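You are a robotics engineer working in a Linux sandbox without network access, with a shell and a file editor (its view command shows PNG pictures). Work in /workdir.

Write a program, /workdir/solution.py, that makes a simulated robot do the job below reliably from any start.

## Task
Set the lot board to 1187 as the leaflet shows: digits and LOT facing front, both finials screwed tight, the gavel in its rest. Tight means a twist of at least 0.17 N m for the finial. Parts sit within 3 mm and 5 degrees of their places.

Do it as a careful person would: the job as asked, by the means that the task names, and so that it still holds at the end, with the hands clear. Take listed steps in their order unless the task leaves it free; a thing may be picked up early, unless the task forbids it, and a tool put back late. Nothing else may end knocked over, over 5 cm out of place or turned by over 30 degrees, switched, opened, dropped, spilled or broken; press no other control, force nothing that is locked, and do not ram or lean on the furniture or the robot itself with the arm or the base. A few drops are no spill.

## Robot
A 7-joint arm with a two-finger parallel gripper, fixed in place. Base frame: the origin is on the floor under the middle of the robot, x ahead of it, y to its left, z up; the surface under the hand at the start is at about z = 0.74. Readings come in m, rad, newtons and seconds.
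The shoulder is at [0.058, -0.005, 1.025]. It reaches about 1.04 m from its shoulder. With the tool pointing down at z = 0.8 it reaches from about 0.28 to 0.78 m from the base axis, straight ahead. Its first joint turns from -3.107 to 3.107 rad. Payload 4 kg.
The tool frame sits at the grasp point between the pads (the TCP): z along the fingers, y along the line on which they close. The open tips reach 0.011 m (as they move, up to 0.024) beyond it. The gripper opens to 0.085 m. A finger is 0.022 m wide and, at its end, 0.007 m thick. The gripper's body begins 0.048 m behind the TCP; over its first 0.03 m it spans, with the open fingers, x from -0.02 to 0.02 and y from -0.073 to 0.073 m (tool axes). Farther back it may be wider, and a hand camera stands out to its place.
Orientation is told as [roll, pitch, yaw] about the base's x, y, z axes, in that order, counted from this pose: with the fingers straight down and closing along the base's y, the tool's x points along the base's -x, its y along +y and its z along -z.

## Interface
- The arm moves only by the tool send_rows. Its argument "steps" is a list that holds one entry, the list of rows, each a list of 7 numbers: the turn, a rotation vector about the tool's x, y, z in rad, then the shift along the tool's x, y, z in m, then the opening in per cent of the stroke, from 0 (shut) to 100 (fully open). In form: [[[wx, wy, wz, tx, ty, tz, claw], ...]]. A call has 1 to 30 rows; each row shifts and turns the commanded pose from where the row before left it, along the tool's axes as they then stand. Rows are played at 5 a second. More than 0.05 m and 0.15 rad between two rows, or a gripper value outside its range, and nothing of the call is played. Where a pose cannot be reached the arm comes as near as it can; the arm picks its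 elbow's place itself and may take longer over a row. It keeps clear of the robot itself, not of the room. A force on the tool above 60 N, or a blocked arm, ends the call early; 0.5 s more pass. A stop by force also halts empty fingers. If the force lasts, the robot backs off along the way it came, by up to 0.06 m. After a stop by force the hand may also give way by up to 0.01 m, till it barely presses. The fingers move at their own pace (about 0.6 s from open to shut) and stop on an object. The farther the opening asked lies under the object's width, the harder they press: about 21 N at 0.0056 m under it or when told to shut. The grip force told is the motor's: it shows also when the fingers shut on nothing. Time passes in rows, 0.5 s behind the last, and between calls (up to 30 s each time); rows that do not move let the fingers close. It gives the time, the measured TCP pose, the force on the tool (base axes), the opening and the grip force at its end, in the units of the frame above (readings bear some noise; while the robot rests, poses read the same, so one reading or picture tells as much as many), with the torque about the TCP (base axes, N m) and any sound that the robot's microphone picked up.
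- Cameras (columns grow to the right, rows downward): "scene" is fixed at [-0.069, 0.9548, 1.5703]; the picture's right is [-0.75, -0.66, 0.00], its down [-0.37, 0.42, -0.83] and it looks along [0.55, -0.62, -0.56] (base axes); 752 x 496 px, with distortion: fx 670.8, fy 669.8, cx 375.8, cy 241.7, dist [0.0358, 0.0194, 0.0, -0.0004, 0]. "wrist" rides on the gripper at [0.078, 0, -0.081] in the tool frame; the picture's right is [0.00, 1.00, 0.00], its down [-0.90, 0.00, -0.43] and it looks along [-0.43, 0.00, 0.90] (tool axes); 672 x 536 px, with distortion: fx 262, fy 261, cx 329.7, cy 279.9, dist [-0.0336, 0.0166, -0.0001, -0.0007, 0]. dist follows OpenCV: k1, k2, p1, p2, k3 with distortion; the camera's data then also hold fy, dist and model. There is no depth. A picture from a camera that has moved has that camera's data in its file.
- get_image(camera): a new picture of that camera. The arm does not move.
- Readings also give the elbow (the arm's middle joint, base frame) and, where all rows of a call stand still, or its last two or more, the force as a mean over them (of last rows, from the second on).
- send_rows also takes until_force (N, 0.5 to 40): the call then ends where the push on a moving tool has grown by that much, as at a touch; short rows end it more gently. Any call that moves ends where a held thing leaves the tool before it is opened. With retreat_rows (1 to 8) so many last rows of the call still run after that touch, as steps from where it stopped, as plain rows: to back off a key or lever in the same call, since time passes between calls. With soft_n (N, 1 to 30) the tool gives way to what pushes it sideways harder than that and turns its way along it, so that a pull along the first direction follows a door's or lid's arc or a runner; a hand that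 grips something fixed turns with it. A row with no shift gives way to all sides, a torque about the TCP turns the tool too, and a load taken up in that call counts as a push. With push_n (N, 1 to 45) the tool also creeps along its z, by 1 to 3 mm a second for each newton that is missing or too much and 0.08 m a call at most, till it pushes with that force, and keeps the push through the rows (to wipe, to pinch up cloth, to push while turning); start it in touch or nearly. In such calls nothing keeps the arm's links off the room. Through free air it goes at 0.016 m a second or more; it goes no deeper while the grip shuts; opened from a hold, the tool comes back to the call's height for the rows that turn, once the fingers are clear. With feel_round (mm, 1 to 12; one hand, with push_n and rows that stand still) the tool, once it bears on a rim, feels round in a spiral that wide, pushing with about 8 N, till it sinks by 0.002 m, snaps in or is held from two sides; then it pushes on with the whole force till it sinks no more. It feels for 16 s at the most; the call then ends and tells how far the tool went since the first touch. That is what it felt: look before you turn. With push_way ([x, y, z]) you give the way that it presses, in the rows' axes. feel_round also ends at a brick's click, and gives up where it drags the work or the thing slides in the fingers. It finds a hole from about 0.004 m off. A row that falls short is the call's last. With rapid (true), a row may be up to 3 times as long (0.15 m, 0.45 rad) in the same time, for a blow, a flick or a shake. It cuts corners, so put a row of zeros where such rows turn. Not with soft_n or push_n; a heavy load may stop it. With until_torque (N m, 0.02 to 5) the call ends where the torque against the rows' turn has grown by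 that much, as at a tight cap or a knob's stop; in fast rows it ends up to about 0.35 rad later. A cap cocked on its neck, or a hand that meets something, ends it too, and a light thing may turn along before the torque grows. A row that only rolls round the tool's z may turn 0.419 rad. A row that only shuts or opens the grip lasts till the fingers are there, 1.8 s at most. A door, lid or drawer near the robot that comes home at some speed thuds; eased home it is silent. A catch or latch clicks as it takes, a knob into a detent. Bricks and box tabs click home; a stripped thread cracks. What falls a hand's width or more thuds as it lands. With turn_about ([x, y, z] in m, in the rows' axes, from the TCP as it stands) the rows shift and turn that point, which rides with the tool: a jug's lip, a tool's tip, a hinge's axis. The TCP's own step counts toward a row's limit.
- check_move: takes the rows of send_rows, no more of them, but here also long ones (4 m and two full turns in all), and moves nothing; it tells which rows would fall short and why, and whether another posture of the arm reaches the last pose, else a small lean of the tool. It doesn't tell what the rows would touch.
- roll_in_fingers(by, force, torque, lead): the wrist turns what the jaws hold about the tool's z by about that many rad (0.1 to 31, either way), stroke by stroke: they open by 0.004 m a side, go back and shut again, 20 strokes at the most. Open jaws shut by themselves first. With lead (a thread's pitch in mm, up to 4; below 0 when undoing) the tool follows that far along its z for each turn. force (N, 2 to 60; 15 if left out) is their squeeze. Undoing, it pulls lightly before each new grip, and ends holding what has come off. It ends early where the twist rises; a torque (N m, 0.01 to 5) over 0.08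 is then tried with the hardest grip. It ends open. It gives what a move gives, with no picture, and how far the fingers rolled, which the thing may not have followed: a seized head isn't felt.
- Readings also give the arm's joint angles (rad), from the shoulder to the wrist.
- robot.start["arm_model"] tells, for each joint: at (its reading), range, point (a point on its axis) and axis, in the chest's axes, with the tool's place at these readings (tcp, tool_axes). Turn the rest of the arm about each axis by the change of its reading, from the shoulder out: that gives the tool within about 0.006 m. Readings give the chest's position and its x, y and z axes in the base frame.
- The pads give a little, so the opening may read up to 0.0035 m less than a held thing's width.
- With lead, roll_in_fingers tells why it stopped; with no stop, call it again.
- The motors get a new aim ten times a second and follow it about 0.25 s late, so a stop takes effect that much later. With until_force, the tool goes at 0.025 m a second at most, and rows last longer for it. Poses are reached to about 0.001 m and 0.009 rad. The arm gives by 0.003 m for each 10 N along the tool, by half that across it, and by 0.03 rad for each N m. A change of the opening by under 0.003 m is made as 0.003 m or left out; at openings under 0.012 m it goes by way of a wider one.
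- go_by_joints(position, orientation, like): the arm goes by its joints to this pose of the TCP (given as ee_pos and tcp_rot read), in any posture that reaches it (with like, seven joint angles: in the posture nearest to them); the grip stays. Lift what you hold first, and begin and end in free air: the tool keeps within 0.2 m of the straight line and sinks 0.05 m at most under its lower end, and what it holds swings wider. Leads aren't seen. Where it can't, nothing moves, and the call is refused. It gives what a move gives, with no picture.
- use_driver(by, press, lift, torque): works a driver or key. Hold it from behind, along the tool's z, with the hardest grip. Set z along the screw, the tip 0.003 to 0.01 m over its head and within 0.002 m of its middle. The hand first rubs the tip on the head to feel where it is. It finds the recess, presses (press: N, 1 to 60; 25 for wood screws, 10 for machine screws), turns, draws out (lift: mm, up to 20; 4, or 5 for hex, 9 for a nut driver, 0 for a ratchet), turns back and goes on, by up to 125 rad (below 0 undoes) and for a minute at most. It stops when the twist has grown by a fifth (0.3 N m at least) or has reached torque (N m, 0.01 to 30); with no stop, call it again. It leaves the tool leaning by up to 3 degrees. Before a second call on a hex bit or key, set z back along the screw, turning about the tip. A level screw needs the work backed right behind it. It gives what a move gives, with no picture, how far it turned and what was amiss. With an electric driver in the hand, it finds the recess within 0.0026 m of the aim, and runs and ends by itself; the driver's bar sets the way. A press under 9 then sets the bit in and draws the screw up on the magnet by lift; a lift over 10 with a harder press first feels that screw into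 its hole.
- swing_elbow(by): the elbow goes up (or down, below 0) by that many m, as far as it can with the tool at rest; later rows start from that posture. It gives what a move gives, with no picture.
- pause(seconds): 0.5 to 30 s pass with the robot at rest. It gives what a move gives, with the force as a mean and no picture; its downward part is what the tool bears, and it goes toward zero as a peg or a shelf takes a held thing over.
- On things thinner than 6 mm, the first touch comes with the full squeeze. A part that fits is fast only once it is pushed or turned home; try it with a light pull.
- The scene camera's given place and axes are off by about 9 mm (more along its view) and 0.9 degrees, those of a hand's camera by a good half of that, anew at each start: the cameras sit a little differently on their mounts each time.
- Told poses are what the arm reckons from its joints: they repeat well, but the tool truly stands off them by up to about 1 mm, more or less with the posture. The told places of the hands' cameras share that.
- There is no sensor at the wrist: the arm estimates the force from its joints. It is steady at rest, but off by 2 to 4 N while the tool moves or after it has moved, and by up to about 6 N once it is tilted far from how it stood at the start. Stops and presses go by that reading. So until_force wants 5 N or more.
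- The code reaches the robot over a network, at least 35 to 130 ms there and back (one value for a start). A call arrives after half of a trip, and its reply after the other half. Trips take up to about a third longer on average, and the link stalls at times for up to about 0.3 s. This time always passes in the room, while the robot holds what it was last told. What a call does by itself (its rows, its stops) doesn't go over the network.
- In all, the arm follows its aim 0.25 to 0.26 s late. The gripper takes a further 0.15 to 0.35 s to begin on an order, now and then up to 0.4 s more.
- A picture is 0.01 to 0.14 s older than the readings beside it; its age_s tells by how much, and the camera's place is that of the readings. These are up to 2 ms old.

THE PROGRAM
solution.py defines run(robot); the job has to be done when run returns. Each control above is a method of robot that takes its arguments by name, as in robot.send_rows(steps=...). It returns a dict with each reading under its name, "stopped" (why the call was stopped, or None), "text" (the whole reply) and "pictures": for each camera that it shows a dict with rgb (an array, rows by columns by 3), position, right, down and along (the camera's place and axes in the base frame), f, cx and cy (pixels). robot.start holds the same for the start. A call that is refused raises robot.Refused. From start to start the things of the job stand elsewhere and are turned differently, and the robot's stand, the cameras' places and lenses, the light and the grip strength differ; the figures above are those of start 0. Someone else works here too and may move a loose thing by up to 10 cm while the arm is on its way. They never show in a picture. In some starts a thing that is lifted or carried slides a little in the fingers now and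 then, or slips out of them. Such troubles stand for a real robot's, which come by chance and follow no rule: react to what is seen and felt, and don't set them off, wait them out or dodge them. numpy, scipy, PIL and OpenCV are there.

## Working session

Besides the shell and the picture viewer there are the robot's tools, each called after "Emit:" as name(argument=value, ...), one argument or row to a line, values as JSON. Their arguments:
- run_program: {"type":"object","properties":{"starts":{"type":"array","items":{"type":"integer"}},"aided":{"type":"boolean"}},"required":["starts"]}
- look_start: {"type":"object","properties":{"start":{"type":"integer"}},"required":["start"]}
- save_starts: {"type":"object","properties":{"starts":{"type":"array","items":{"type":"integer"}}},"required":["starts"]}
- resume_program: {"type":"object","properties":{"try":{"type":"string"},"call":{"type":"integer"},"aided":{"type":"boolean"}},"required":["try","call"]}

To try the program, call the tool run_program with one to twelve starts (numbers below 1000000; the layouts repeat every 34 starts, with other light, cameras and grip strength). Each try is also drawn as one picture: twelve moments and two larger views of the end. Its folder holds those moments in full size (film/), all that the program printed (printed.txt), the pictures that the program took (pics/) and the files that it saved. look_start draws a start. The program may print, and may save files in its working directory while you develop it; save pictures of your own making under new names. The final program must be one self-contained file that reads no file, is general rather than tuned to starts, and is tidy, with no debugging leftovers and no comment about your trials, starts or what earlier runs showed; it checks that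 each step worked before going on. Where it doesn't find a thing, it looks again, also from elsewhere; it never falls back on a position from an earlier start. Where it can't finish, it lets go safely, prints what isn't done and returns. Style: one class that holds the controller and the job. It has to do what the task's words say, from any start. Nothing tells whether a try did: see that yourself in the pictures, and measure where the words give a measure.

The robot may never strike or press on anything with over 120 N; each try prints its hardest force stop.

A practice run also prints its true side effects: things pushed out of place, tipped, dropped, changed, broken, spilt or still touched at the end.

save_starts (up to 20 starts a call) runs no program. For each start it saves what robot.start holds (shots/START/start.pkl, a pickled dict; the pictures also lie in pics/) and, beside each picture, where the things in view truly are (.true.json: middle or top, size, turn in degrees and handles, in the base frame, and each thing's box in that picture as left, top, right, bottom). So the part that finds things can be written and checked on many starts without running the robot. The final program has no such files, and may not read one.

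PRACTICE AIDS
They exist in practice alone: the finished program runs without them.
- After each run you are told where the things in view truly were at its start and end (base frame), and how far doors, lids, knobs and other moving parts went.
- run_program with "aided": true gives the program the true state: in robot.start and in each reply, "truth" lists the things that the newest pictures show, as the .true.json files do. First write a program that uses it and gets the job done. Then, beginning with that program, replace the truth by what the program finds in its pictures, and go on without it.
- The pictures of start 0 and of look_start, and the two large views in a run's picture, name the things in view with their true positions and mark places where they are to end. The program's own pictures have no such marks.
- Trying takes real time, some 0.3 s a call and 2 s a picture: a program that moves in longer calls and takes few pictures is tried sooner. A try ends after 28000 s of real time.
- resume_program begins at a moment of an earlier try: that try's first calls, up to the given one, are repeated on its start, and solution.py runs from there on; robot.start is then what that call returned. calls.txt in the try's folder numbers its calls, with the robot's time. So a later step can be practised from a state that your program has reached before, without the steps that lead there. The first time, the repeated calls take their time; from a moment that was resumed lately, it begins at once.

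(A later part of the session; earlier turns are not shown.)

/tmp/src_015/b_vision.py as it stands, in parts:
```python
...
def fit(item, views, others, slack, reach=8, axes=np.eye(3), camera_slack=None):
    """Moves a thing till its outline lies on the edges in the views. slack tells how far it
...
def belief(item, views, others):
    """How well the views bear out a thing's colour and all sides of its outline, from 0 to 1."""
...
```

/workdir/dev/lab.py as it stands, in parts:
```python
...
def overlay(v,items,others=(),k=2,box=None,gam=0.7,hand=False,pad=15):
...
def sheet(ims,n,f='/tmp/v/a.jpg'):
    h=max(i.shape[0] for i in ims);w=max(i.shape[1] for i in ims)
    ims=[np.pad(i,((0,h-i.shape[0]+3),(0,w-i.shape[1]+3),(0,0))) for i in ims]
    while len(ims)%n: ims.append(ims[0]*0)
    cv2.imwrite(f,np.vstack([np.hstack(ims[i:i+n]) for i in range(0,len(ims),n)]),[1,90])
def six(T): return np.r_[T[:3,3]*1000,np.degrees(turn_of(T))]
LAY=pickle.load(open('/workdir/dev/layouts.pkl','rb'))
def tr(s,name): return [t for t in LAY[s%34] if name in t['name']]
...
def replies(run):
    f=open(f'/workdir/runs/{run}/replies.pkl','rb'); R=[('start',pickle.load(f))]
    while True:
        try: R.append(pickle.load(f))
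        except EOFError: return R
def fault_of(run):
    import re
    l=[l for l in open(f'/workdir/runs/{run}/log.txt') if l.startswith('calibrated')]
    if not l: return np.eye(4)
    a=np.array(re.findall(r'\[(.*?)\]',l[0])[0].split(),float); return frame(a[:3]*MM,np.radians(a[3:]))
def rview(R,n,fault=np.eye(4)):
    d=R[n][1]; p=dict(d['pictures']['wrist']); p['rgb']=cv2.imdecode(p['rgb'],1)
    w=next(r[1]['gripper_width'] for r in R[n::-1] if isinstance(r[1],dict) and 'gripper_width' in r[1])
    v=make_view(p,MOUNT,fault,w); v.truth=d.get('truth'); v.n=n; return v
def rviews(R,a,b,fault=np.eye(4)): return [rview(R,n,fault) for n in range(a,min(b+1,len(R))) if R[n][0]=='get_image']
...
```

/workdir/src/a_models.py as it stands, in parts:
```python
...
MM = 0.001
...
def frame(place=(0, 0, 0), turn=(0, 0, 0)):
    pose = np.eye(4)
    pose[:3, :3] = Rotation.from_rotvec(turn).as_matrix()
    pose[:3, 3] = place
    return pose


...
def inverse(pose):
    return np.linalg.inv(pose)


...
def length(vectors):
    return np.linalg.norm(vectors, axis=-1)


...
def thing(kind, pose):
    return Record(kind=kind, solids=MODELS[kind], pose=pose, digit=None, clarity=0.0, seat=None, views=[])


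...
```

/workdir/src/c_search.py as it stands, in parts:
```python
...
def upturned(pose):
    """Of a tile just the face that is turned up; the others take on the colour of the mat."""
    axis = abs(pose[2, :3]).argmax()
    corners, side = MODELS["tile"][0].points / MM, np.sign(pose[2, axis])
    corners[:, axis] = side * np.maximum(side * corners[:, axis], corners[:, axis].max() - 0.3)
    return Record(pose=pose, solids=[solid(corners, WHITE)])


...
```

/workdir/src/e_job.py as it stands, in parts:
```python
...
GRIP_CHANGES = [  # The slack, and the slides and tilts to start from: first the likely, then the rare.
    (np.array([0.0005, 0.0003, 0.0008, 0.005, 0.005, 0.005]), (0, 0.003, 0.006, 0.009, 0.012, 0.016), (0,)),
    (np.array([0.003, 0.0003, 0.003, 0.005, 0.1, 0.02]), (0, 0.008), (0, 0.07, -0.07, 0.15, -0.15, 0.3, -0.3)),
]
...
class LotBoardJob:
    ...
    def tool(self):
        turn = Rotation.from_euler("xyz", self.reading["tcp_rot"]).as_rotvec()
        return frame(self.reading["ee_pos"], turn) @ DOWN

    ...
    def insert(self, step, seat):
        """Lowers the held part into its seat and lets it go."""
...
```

```bash
cd /workdir; for d in runs/023_*; do echo $d $(grep -m1 "picked" $d/log.txt | awk '{print $4}') $(grep "roll_in" $d/log.txt | sed -E 's/.*(#[0-9]+) roll_in_fingers fingers rolled: ([0-9.]+) \| strokes: ([0-9]+)( \| stopped: [^[]*)?.*/\2:\3\4/; s/ \| stopped: the twist at the wrist rose to the torque asked for/T/'); done; grep -B12 -A3 SETBACK runs/023_start3/log.txt | cut -c1-250;  grep -B3 -A1 SETBACK runs/023_start31/log.txt | cut -c1-250; grep stock runs/023_start31/log.txt | head -36
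```

```text
runs/023_start0 21.0 16.93:6 15.533:6 5.986:4T 17.453:6 15.708:6 6.056:7T
runs/023_start1 20.7 17.104:6 15.708:6 6.493:5T 17.628:6 15.708:6 4.259:5T
runs/023_start20 36.1 16.93:6 15.708:6 5.358:4T 17.628:6 15.708:6 4.73:4T
runs/023_start23 37.9 17.104:6 15.708:6 5.166:4T 17.628:6 15.708:6 4.712:4T
runs/023_start24 43.7 17.279:6 15.708:6 5.166:4T 17.802:6 15.708:6 4.259:4T
runs/023_start25 44.0 17.279:6 15.708:6 4.712:4T 17.802:6 15.708:6 4.259:4T
runs/023_start26 33.7 17.279:6 15.708:6 5.533:4T 17.802:6 15.708:6 4.747:4T
runs/023_start27 30.1 17.104:6 15.708:6 5.288:4T 17.628:6 15.708:6 5.096:5T
runs/023_start29 29.6 17.279:6 15.708:6 5.533:4T 17.802:6 15.708:6 4.59:4T
runs/023_start3 31.0 17.104:6 12.566:5 8.674:6T 17.628:6 15.708:6 4.747:5T
runs/023_start30 26.0 17.104:6 15.708:6 5.533:5T 17.628:6 15.708:6 5.096:4T
runs/023_start31 23.9 16.755:6 15.708:6 5.986:5T 17.279:6 15.708:6 5.079:5T
   #116 send_rows the tool went since the first touch: [-0.0007, -0.0002, -0.0353] | stopped in row 3: it sank and bears again, or is held from two sides; the commanded pose is now the measured one [0.2, 0.0, 2.3] [0.07, 0.08, 0.12] 0.01
      fit #119 refit_board board 0.70 [529.8 100.3 740.1   0.   -0.   -0. ] d [-0.2  0.1  0.2  0.  -0.  -0. ] ERR [-0.2  0.3  0.1] yaw -90.0 tilt 0
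      fit #119 inspect tile 0.91 [569.8  22.4 799.2  -0.2   0.   -0.3] d [ 0.1  0.2  0.2 -0.2  0.  -0.3] ERR [-0.2  0.4  0.2] yaw -91.0 tilt 0
DONE #119 tile 4 of 1187 t 229.3 real 460
      fit #125 study rail 0.92 [ 713.9 -145.2  755.     0.    -0.     3.5] d [-0.2  0.2  0.  -0.  -0.   0. ] ERR [-0.1  0.8  0. ] yaw -87.0 tilt 0
      fit #125 study rail 0.92 [ 713.7 -145.4  755.4    0.1   -0.3    3.5] d [-0.2 -0.1  0.4  0.  -0.3 -0. ] ERR [-0.3  0.6  0.4] yaw -87.0 tilt 0
  studied #125 rail None 0.47 [ 713.9 -145.2  755.     0.    -0.     3.5]
  plan header rail grasp [ 0. 30. 16.] [ 0.  0. -1.] gap 0.018 at [ 0.71 -0.12  0.77 -1.51  0.   -0.  ] to seat [ 0.57  0.13  0.87 -1.57  0.   -0.  ]
      fit #128 pick rail 0.96 [ 713.7 -145.5  755.     0.    -0.     3.4] d [-0.2 -0.3  0.   0.  -0.  -0.1] ERR [-0.3  0.5  0. ] yaw -87.0 tilt 0
      fit #128 pick rail 0.94 [ 713.9 -145.4  755.     0.    -0.     3.5] d [-0.1 -0.1  0.  -0.  -0.  -0. ] ERR [-0.1  0.6  0. ] yaw -87.0 tilt 0
   #130 send_rows stopped in row 7: the force on the tool changed by as much as was asked; the commanded pose now lies on the row's line, as far along as the tool got [-1.6, 0.3, 1.8] [0.05, -0.24, 0.06] 0.044
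      move #130 False [ 712.  -115.4  770.6] err [ 1.5  0.2 21.5  0.   0.2 -3. ] [-1.6, 0.3, 1.8] 0.044
SETBACK #131 in pick the fingers met something beside the rail
  stock #150 board None 0.0 [529.8 100.5 740.1   0.   -0.    0. ]
  stock #150 leaflet None 0.0 [750.4 218.4 740.   -0.   -0.    3.6]
  stock #150 tile 4 0.57 [410.1 327.  783.    0.   -0.    4.6]
   #100 swing_elbow out of reach, approached as far as the arm can: row 1 [1.2, -0.2, 0.1] [0.07, 0.25, 0.12] 0.022
      fit #104 study tile 0.24 [408.5  21.  775.   -0.   -0.   -1.7] d [-1.5  1.  -0.  -0.  -0.  -1.7] ERR [ -0.5 -25.   -0. ] yaw -92.0 tilt 0
      fit #104 study tile 0.24 [408.7  21.4 774.6   0.3  -0.9  -2.2] d [ 0.2  0.4 -0.4  0.3 -0.9 -0.5] ERR [ -0.3 -24.6  -0.4] yaw -92.0 tilt 0
SETBACK #104 in study the tile is not where it was
  stock #123 board None 0.0 [630.3 100.3 740.    0.    0.    0. ]
--
   #210 swing_elbow out of reach, approached as far as the arm can: row 1 [1.9, 0.6, 0.1] [0.01, 0.04, 0.21] 0.036
      fit #215 study finial 0.24 [ 438.  -149.9  753.1   11.4  140.6  102.7] d [ -2.   -8.9  -4.4  13.4 108.8 138.7] ERR [-1.6  6.5 -5.7] yaw -85.0 tilt 0
      fit #215 study finial 0.30 [ 441.7 -148.3  746.7    6.2  153.5   86.2] d [-3.3 -5.4  4.1 13.5  3.  -2.9] ERR [  1.5   7.4 -14. ] yaw -85.0 tilt 0
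SETBACK #215 in study the finial is not where it was
  stock #234 board None 0.0 [630.4 100.3 740.2   0.    0.    0.1]
--
      fit #304 pick gavel 0.66 [ 558.8 -109.1  757.6    3.1   -0.8  -27.4] d [-0.1  0.  -0.  -0.   0.   0.1] ERR [ 0.3 -0.4 -0.4] yaw -117.0 tilt 2
      move #306 True [ 537.1 -141.5  770.7] err [-0.4 -0.5 -0.2 -0.4  0.9 -0.2] [0.5, -1.4, 0.3] 0.0288
   #308 send_rows stopped in row 9: the held thing left the tool; the commanded pose is now the measured one [-0.4, -0.1, -1.4] [0.1, -0.11, -0.29] 0.0
SETBACK #308 in move the part slipped out of the fingers
   #310 go_by_joints  [0.1, -1.0, -0.1] [0.17, 0.15, -0.31] 0.0
  stock #29 board None 0.0 [630.1 100.1 740.    0.   -0.    0.1]
  stock #29 leaflet None 0.0 [813.1 -95.4 740.    0.   -0.  -11.1]
  stock #29 tile 1 0.86 [718.1 305.2 783.   -0.   -0.  -39.5]
  stock #29 tile 3 0.82 [757.7 352.9 783.   -0.   -0.  -39.4]
  stock #29 tile 1 0.78 [476.7 290.1 783.   -0.   -0.  -19.3]
  stock #29 tile 7 0.76 [497.1 348.5 783.    0.   -0.  -19.1]
  stock #29 tile 4 0.71 [456.3 231.5 783.   -0.   -0.  -19.2]
  stock #29 tile 8 0.73 [797.4 400.6 783.    0.   -0.  -39.2]
  stock #29 rail None 0.43 [ 671.9 -201.7  755.     0.    -0.    -1.1]
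  stock #29 gavel None 0.0 [ 558.8 -108.8  757.6    3.1   -0.8  -27.5]
  stock #29 finial None 0.0 [ 742.8  -71.3  751.9   14.5 -120.  -120. ]
  stock #29 finial None 0.0 [ 736.1 -192.4  747.    -0.    -0.    -1.5]
  stock #123 board None 0.0 [630.3 100.3 740.    0.    0.    0. ]
  stock #123 tile 3 0.82 [757.7 352.9 783.   -0.   -0.  -39.4]
  stock #123 tile 7 0.76 [497.1 348.5 783.    0.   -0.  -19.1]
  stock #123 tile 4 0.71 [456.3 231.5 783.   -0.   -0.  -19.2]
  stock #123 rail None 0.43 [ 671.9 -201.7  755.     0.    -0.    -1.1]
  stock #123 gavel None 0.0 [ 558.8 -108.8  757.6    3.1   -0.8  -27.5]
  stock #123 finial None 0.0 [ 742.8  -71.3  751.9   14.5 -120.  -120. ]
  stock #123 finial None 0.0 [ 736.1 -192.4  747.    -0.    -0.    -1.5]
  stock #123 tile None 0.19 [408.9  45.7 775.   -0.    0.   -2.4]
  stock #234 board None 0.0 [630.4 100.3 740.2   0.    0.    0.1]
  stock #234 tile 3 0.82 [757.7 352.9 783.   -0.   -0.  -39.4]
  stock #234 tile 4 0.71 [456.3 231.5 783.   -0.   -0.  -19.2]
  stock #234 gavel None 0.0 [ 558.8 -108.8  757.6    3.1   -0.8  -27.5]
  stock #234 finial None 0.0 [ 736.1 -192.4  747.    -0.    -0.    -1.5]
  stock #234 finial None 0.0 [ 441.5 -148.6  747.     0.    -0.     1.6]
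  stock #329 board None 0.0 [630.2 100.2 740.8   0.    0.    0. ]
  stock #329 tile 3 0.82 [757.7 352.9 783.   -0.   -0.  -39.4]
  stock #329 tile 4 0.71 [456.3 231.5 783.   -0.   -0.  -19.2]
  stock #329 gavel None 0.0 [ 568.5 -102.   757.6    3.1   -0.8  -28.2]
```

```bash
cd /workdir; grep -B22 "SETBACK #104" runs/023_start31/log.txt | cut -c1-230; echo;  grep -B18 "SETBACK #215" runs/023_start31/log.txt | cut -c1-230; grep "roll_in" runs/023_start1/log.txt | cut -c1-40
rm -f /tmp/v/a.jpg; cat > /tmp/t1.py <<'E'
import sys; sys.path.insert(0,'/workdir/dev')
from lab import *
R=replies('023_start31'); F=fault_of('023_start31')
vs=rviews(R,90,104,F)+rviews(R,205,215,F)
print([v.n for v in vs])
sheet([overlay(v,[],k=.75) for v in vs],3)
E
python3 /tmp/t1.py
```

```text
      move #73 True [670.  123.3 878.6] err [-0.6  0.6 -0.  -4.8  2.1 -3.2] [0.2, -0.8, 0.0] 0.01
      move #74 True [670.5 122.7 874.7] err [-1.   0.7 -0.3 -1.7  0.   5.7] [0.5, -0.1, 0.6] 0.01
      move #75 True [670.5 122.7 830.7] err [-0.7  0.4  1.  -2.1  3.1 -0.3] [2.6, 1.4, 1.9] 0.01
      fit #78 refit_board board 0.76 [630.1  99.9 740.    0.    0.    0. ] d [-0.   0.2 -0.2 -0.   0.  -0. ] ERR [ 0.1 -0.1  0. ] yaw -90.0 tilt 0
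      fit #78 inspect tile 0.95 [670.  126.3 800.4  -0.3  -0.2   0.1] d [-0.2  0.3  1.4 -0.3 -0.2  0. ] ERR [-0.   0.3  1.4] yaw -90.0 tilt 0
DONE #78 tile 2 of 1187 t 163.9 real 403
      fit #84 study tile 0.76 [797.4 400.5 783.   -0.   -0.  -39.7] d [ 0.1 -0.1  0.  -0.  -0.  -0.5] ERR [-0.6 -0.5 -0. ] yaw -130.0 tilt 0
      fit #84 study tile 0.76 [797.5 400.4 783.   -0.   -0.1 -39.6] d [ 0.   0.  -0.  -0.  -0.1  0. ] ERR [-0.5 -0.6 -0. ] yaw -130.0 tilt 0
  studied #84 tile 8 0.96 [797.4 400.5 783.   -0.   -0.  -39.7]
  plan tile 3 of 1187 grasp [  0. -10.  31.] [ 0.    0.53 -0.85] gap 0.018 at [ 0.79  0.39  0.81 -2.26  0.43 -0.36] to rest [ 0.41  0.01  0.81 -1.57  0.56 -0.  ]
      fit #87 pick tile 0.96 [797.6 400.3 783.   -0.   -0.  -39.5] d [ 0.2 -0.  -0.  -0.  -0.   0.2] ERR [-0.4 -0.7 -0. ] yaw -130.0 tilt 0
      fit #87 pick tile 0.82 [797.5 400.4 783.   -0.   -0.  -39.6] d [ 0.1  0.  -0.  -0.   0.   0. ] ERR [-0.5 -0.6 -0. ] yaw -130.0 tilt 0
      move #89 True [791.3 393.  813.7] err [-1.3  0.9  0.1 -2.3  2.   4.8] [-0.1, 0.4, -0.1] 0.028
      move #91 True [791.3 393.  853.7] err [-0.7  1.   1.1 -2.3  2.   4.8] [0.7, 0.3, -0.6] 0.01
  picked #91 0.01 24.0
      grip #95 0.77 [410.4  13.1 812.1 -15.1  -0.6   1.6] d [ -0.3  -8.    1.4 -15.3  -0.4   1.8] ERR [ 1.4 -8.9  1.1] yaw -90.0 tilt 0
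      move #96 True [408.8  10.2 815.8] err [ 0.5 -0.6  0.3  2.4  0.8  0.9] [2.2, 0.0, 0.2] 0.01
   #97 send_rows stopped in row 9: the force on the tool changed by as much as was asked; the commanded pose now lies on the row's line, as far along as the tool got [2.7, 0.1, 1.5] [-0.02, 0.27, 0.29] 0.01
      move #97 False [408.8  10.2 803.3] err [-0.2 -0.7  4.1  2.4 -1.2  1. ] [2.7, 0.1, 1.5] 0.01
   #100 swing_elbow out of reach, approached as far as the arm can: row 1 [1.2, -0.2, 0.1] [0.07, 0.25, 0.12] 0.022
      fit #104 study tile 0.24 [408.5  21.  775.   -0.   -0.   -1.7] d [-1.5  1.  -0.  -0.  -0.  -1.7] ERR [ -0.5 -25.   -0. ] yaw -92.0 tilt 0
      fit #104 study tile 0.24 [408.7  21.4 774.6   0.3  -0.9  -2.2] d [ 0.2  0.4 -0.4  0.3 -0.9 -0.5] ERR [ -0.3 -24.6  -0.4] yaw -92.0 tilt 0
SETBACK #104 in study the tile is not where it was

      fit #188 refit_board board 0.95 [630.5 100.  740.2   0.    0.    0. ] d [ 0.3 -0.3 -0.2  0.   0.  -0.1] ERR [0.5 0.  0.2] yaw -90.0 tilt 0
      fit #188 inspect rail 1.00 [670.6 100.1 852.6  -0.    0.1   0.1] d [ 0.2  0.   2.4 -0.   0.1  0.1] ERR [ 0.6 -0.9  2.6] yaw -90.0 tilt 0
DONE #188 header rail t 360.1 real 699
      fit #193 study finial 0.71 [ 742.8  -70.9  751.9   14.7 -119.8 -119.8] d [-0.1  0.   0.4 -0.   0.3  0. ] ERR [ 0.6 -0.2 -0.1] yaw -76.0 tilt 87
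      fit #193 study finial 0.75 [ 742.5  -71.   752.5   19.  -117.9 -124.1] d [ 0.2  0.6 -0.1 -2.5  0.4 -3.8] ERR [ 0.3 -0.3  0.9] yaw -76.0 tilt 87
  studied #193 finial None 0.0 [ 742.8  -70.9  751.9   14.7 -119.8 -119.8]
  plan left finial grasp [  0. -14.   6.] [ 0.  1. -0.] gap 0.018 at [ 0.74 -0.07  0.77 -1.33  0.    0.  ] to rest [ 0.44 -0.15  0.76 -1.57  1.02 -0.  ]
      fit #197 pick finial 0.77 [742.8 -71.6 751.9 -89.5 -11.7  11.7] d [-0.1  0.  -0.7  0.  -0.8  0. ] ERR [ 0.5 -0.9 -0.1] yaw -76.0 tilt 87
      fit #197 pick finial 0.72 [742.8 -71.  751.9 -89.5 -11.3  11.3] d [ 0.  -0.  -0.1  0.  -0.4  0. ] ERR [ 0.6 -0.3 -0.1] yaw -76.0 tilt 87
      move #199 True [741.3 -65.2 766. ] err [ 0.2 -0.1 -1.8 -4.   1.9  0.5] [-0.1, -0.6, -0.3] 0.0412
      move #201 True [741.3 -65.2 806. ] err [-0.2 -0.1 -2.2  3.   1.9  0.5] [0.5, -0.1, -1.0] 0.024
  picked #201 0.024 23.5
      grip #205 0.99 [ 441.1 -142.   788.1  -31.6    0.2    0. ] d [0.2 0.  0.  0.  0.  0. ] ERR [ 0.1 -0.3 -1.2] yaw -92.0 tilt 30
      move #206 True [ 439.8 -147.3  775.6] err [ 0.2  0.3 -0.4 -3.7 -1.6 -0.2] [1.6, 0.2, -0.5] 0.024
      move #207 True [ 439.8 -147.3  763.1] err [ 0.4  0.   0.3 -1.7 -1.6  1.9] [2.1, 0.6, -1.1] 0.024
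   #210 swing_elbow out of reach, approached as far as the arm can: row 1 [1.9, 0.6, 0.1] [0.01, 0.04, 0.21] 0.036
      fit #215 study finial 0.24 [ 438.  -149.9  753.1   11.4  140.6  102.7] d [ -2.   -8.9  -4.4  13.4 108.8 138.7] ERR [-1.6  6.5 -5.7] yaw -85.0 tilt 0
      fit #215 study finial 0.30 [ 441.7 -148.3  746.7    6.2  153.5   86.2] d [-3.3 -5.4  4.1 13.5  3.  -2.9] ERR [  1.5   7.4 -14. ] yaw -85.0 tilt 0
SETBACK #215 in study the finial is not where it was
   #198 roll_in_fingers fingers rolled: 
   #199 roll_in_fingers fingers rolled: 
   #200 roll_in_fingers fingers rolled: 
   #229 roll_in_fingers fingers rolled: 
   #230 roll_in_fingers fingers rolled: 
   #231 roll_in_fingers fingers rolled: 
[95, 102, 104, 205, 213, 215]
```

View /tmp/v/a.jpg

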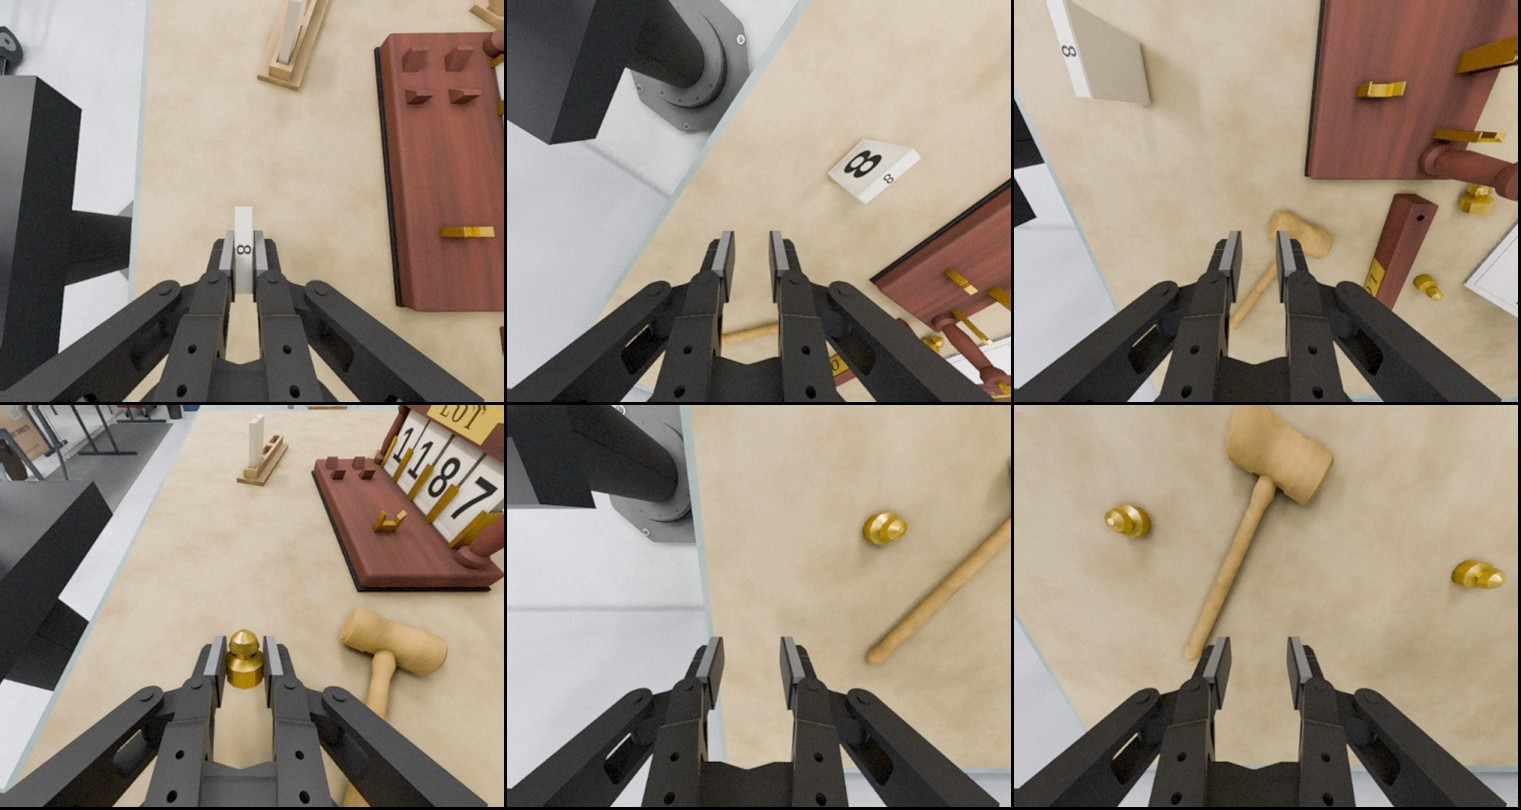

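```bash
cd /workdir; rm -f /tmp/v/a.jpg; cat > /tmp/t1.py <<'E'
import sys; sys.path.insert(0,'/workdir/dev')
from lab import *
R=replies('023_start31'); F=fault_of('023_start31')
v=rview(R,95,F); tool=v.hand.pose
got=frame(np.array([410.4,13.1,812.1])*MM,np.radians([-15.1,-.6,1.6])); d=frame(np.array([-0.3,-8,1.4])*MM,np.radians([-15.3,-.4,1.8])); nom=got@inverse(d)
print(six(nom),[ (u['centre'],u['tilt'],u['yaw']) for u in v.truth if 'eight' in u['name']])
ims=[]
across = np.cross(tool[:3, 1], Z) / length(np.cross(tool[:3, 1], Z))
axes = np.column_stack([across, tool[:3, 1], np.cross(across, tool[:3, 1])])
t=thing('tile',nom); print(belief(t,[v],[])); ims.append(overlay(v,[t],k=4,box=(270,250,390,420)))
fit(t,[v],[],GRIP_CHANGES[0][0],8,axes); print(six(t.pose),belief(t,[v],[]),belief(upturned(t.pose),[v],[])); ims.append(overlay(v,[t],k=4,box=(270,250,390,420)))
t=thing('tile',got); print(belief(t,[v],[])); ims.append(overlay(v,[t],k=4,box=(270,250,390,420)))
sheet(ims,3)
E
python3 /tmp/t1.py; grep -h "      grip" runs/023_*/log.txt runs/015_*/log.txt | sed -E 's/.*grip #[0-9]+ ([0-9.]+) .* d \[(.*)\] ERR \[(.*)\] yaw.*/\1 | \2 | \3/' | awk '{e=0; for(i=NF-2;i<=NF;i++){x=$i<0?-$i:$i; if(x>e)e=x}; n++; if(e>2.2)print} END{print n}'
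```

```text
[410.73  21.1  810.73   0.2   -0.22  -0.17] [([0.409, 0.022, 0.811], 0, -90.0)]
0.20185989756631256
[410.73  20.93 810.31   0.24  -0.22  -0.17] 0.20271806854219487 0.20271806854219487
0.7734423144681147
0.38 | -0.  -0.2 -2.7  0.  -0.   0.  |  2.4  0.5 -2.4
0.74 |  0.2 -0.2  0.6  0.   0.1 -0.  |  2.4  0.4 -0.8
0.63 |  0.3  3.4  3.1  1.7 -0.  -1.5 | -0.   3.7  2.1
0.50 | -0.3  1.2 -2.8 -0.  -0.  -0.  | -0.3 -0.8 -2.3
0.79 | -0.3  0.1 -0.2 -0.   0.   0.1 | -2.8 -0.9 -0.5
0.77 |  -0.3  -8.    1.4 -15.3  -0.4   1.8 |  1.4 -8.9  1.1
0.57 |  -0.3   0.8  -2.2 -11.8  -0.1   0.2 | -0.3 -2.8 -2.5
0.78 | -0.7  1.3 -1.5 -5.6 -0.2 -0.3 |  0.2 -3.3 -1. 
0.82 |  0.2  0.3 -3.1  0.   0.  -0.  | -0.8 -0.4 -3.2
0.53 | -0.1 -4.3 -2.  13.4 -0.4 -0.1 |  0.7 -7.3 -4.3
0.50 |  0.3  0.1 -0.1  0.  -0.1 -0.1 |  1.  -0.6  4.8
0.96 |  0.2  0.6 -2.7 -0.   0.   0.  |  0.6 -1.7 -2.9
0.90 | -2.4  2.5  1.7 -2.1  0.  -0.2 | -1.4  1.9  3.4
0.73 | -0.  -0.  -1.2  0.1 -0.  -0.4 | -0.8  0.9 -3.2
0.59 | -0.3  0.4 -2.7 -0.1 -0.2  0.  |  0.1  0.3 -2.4
238
```

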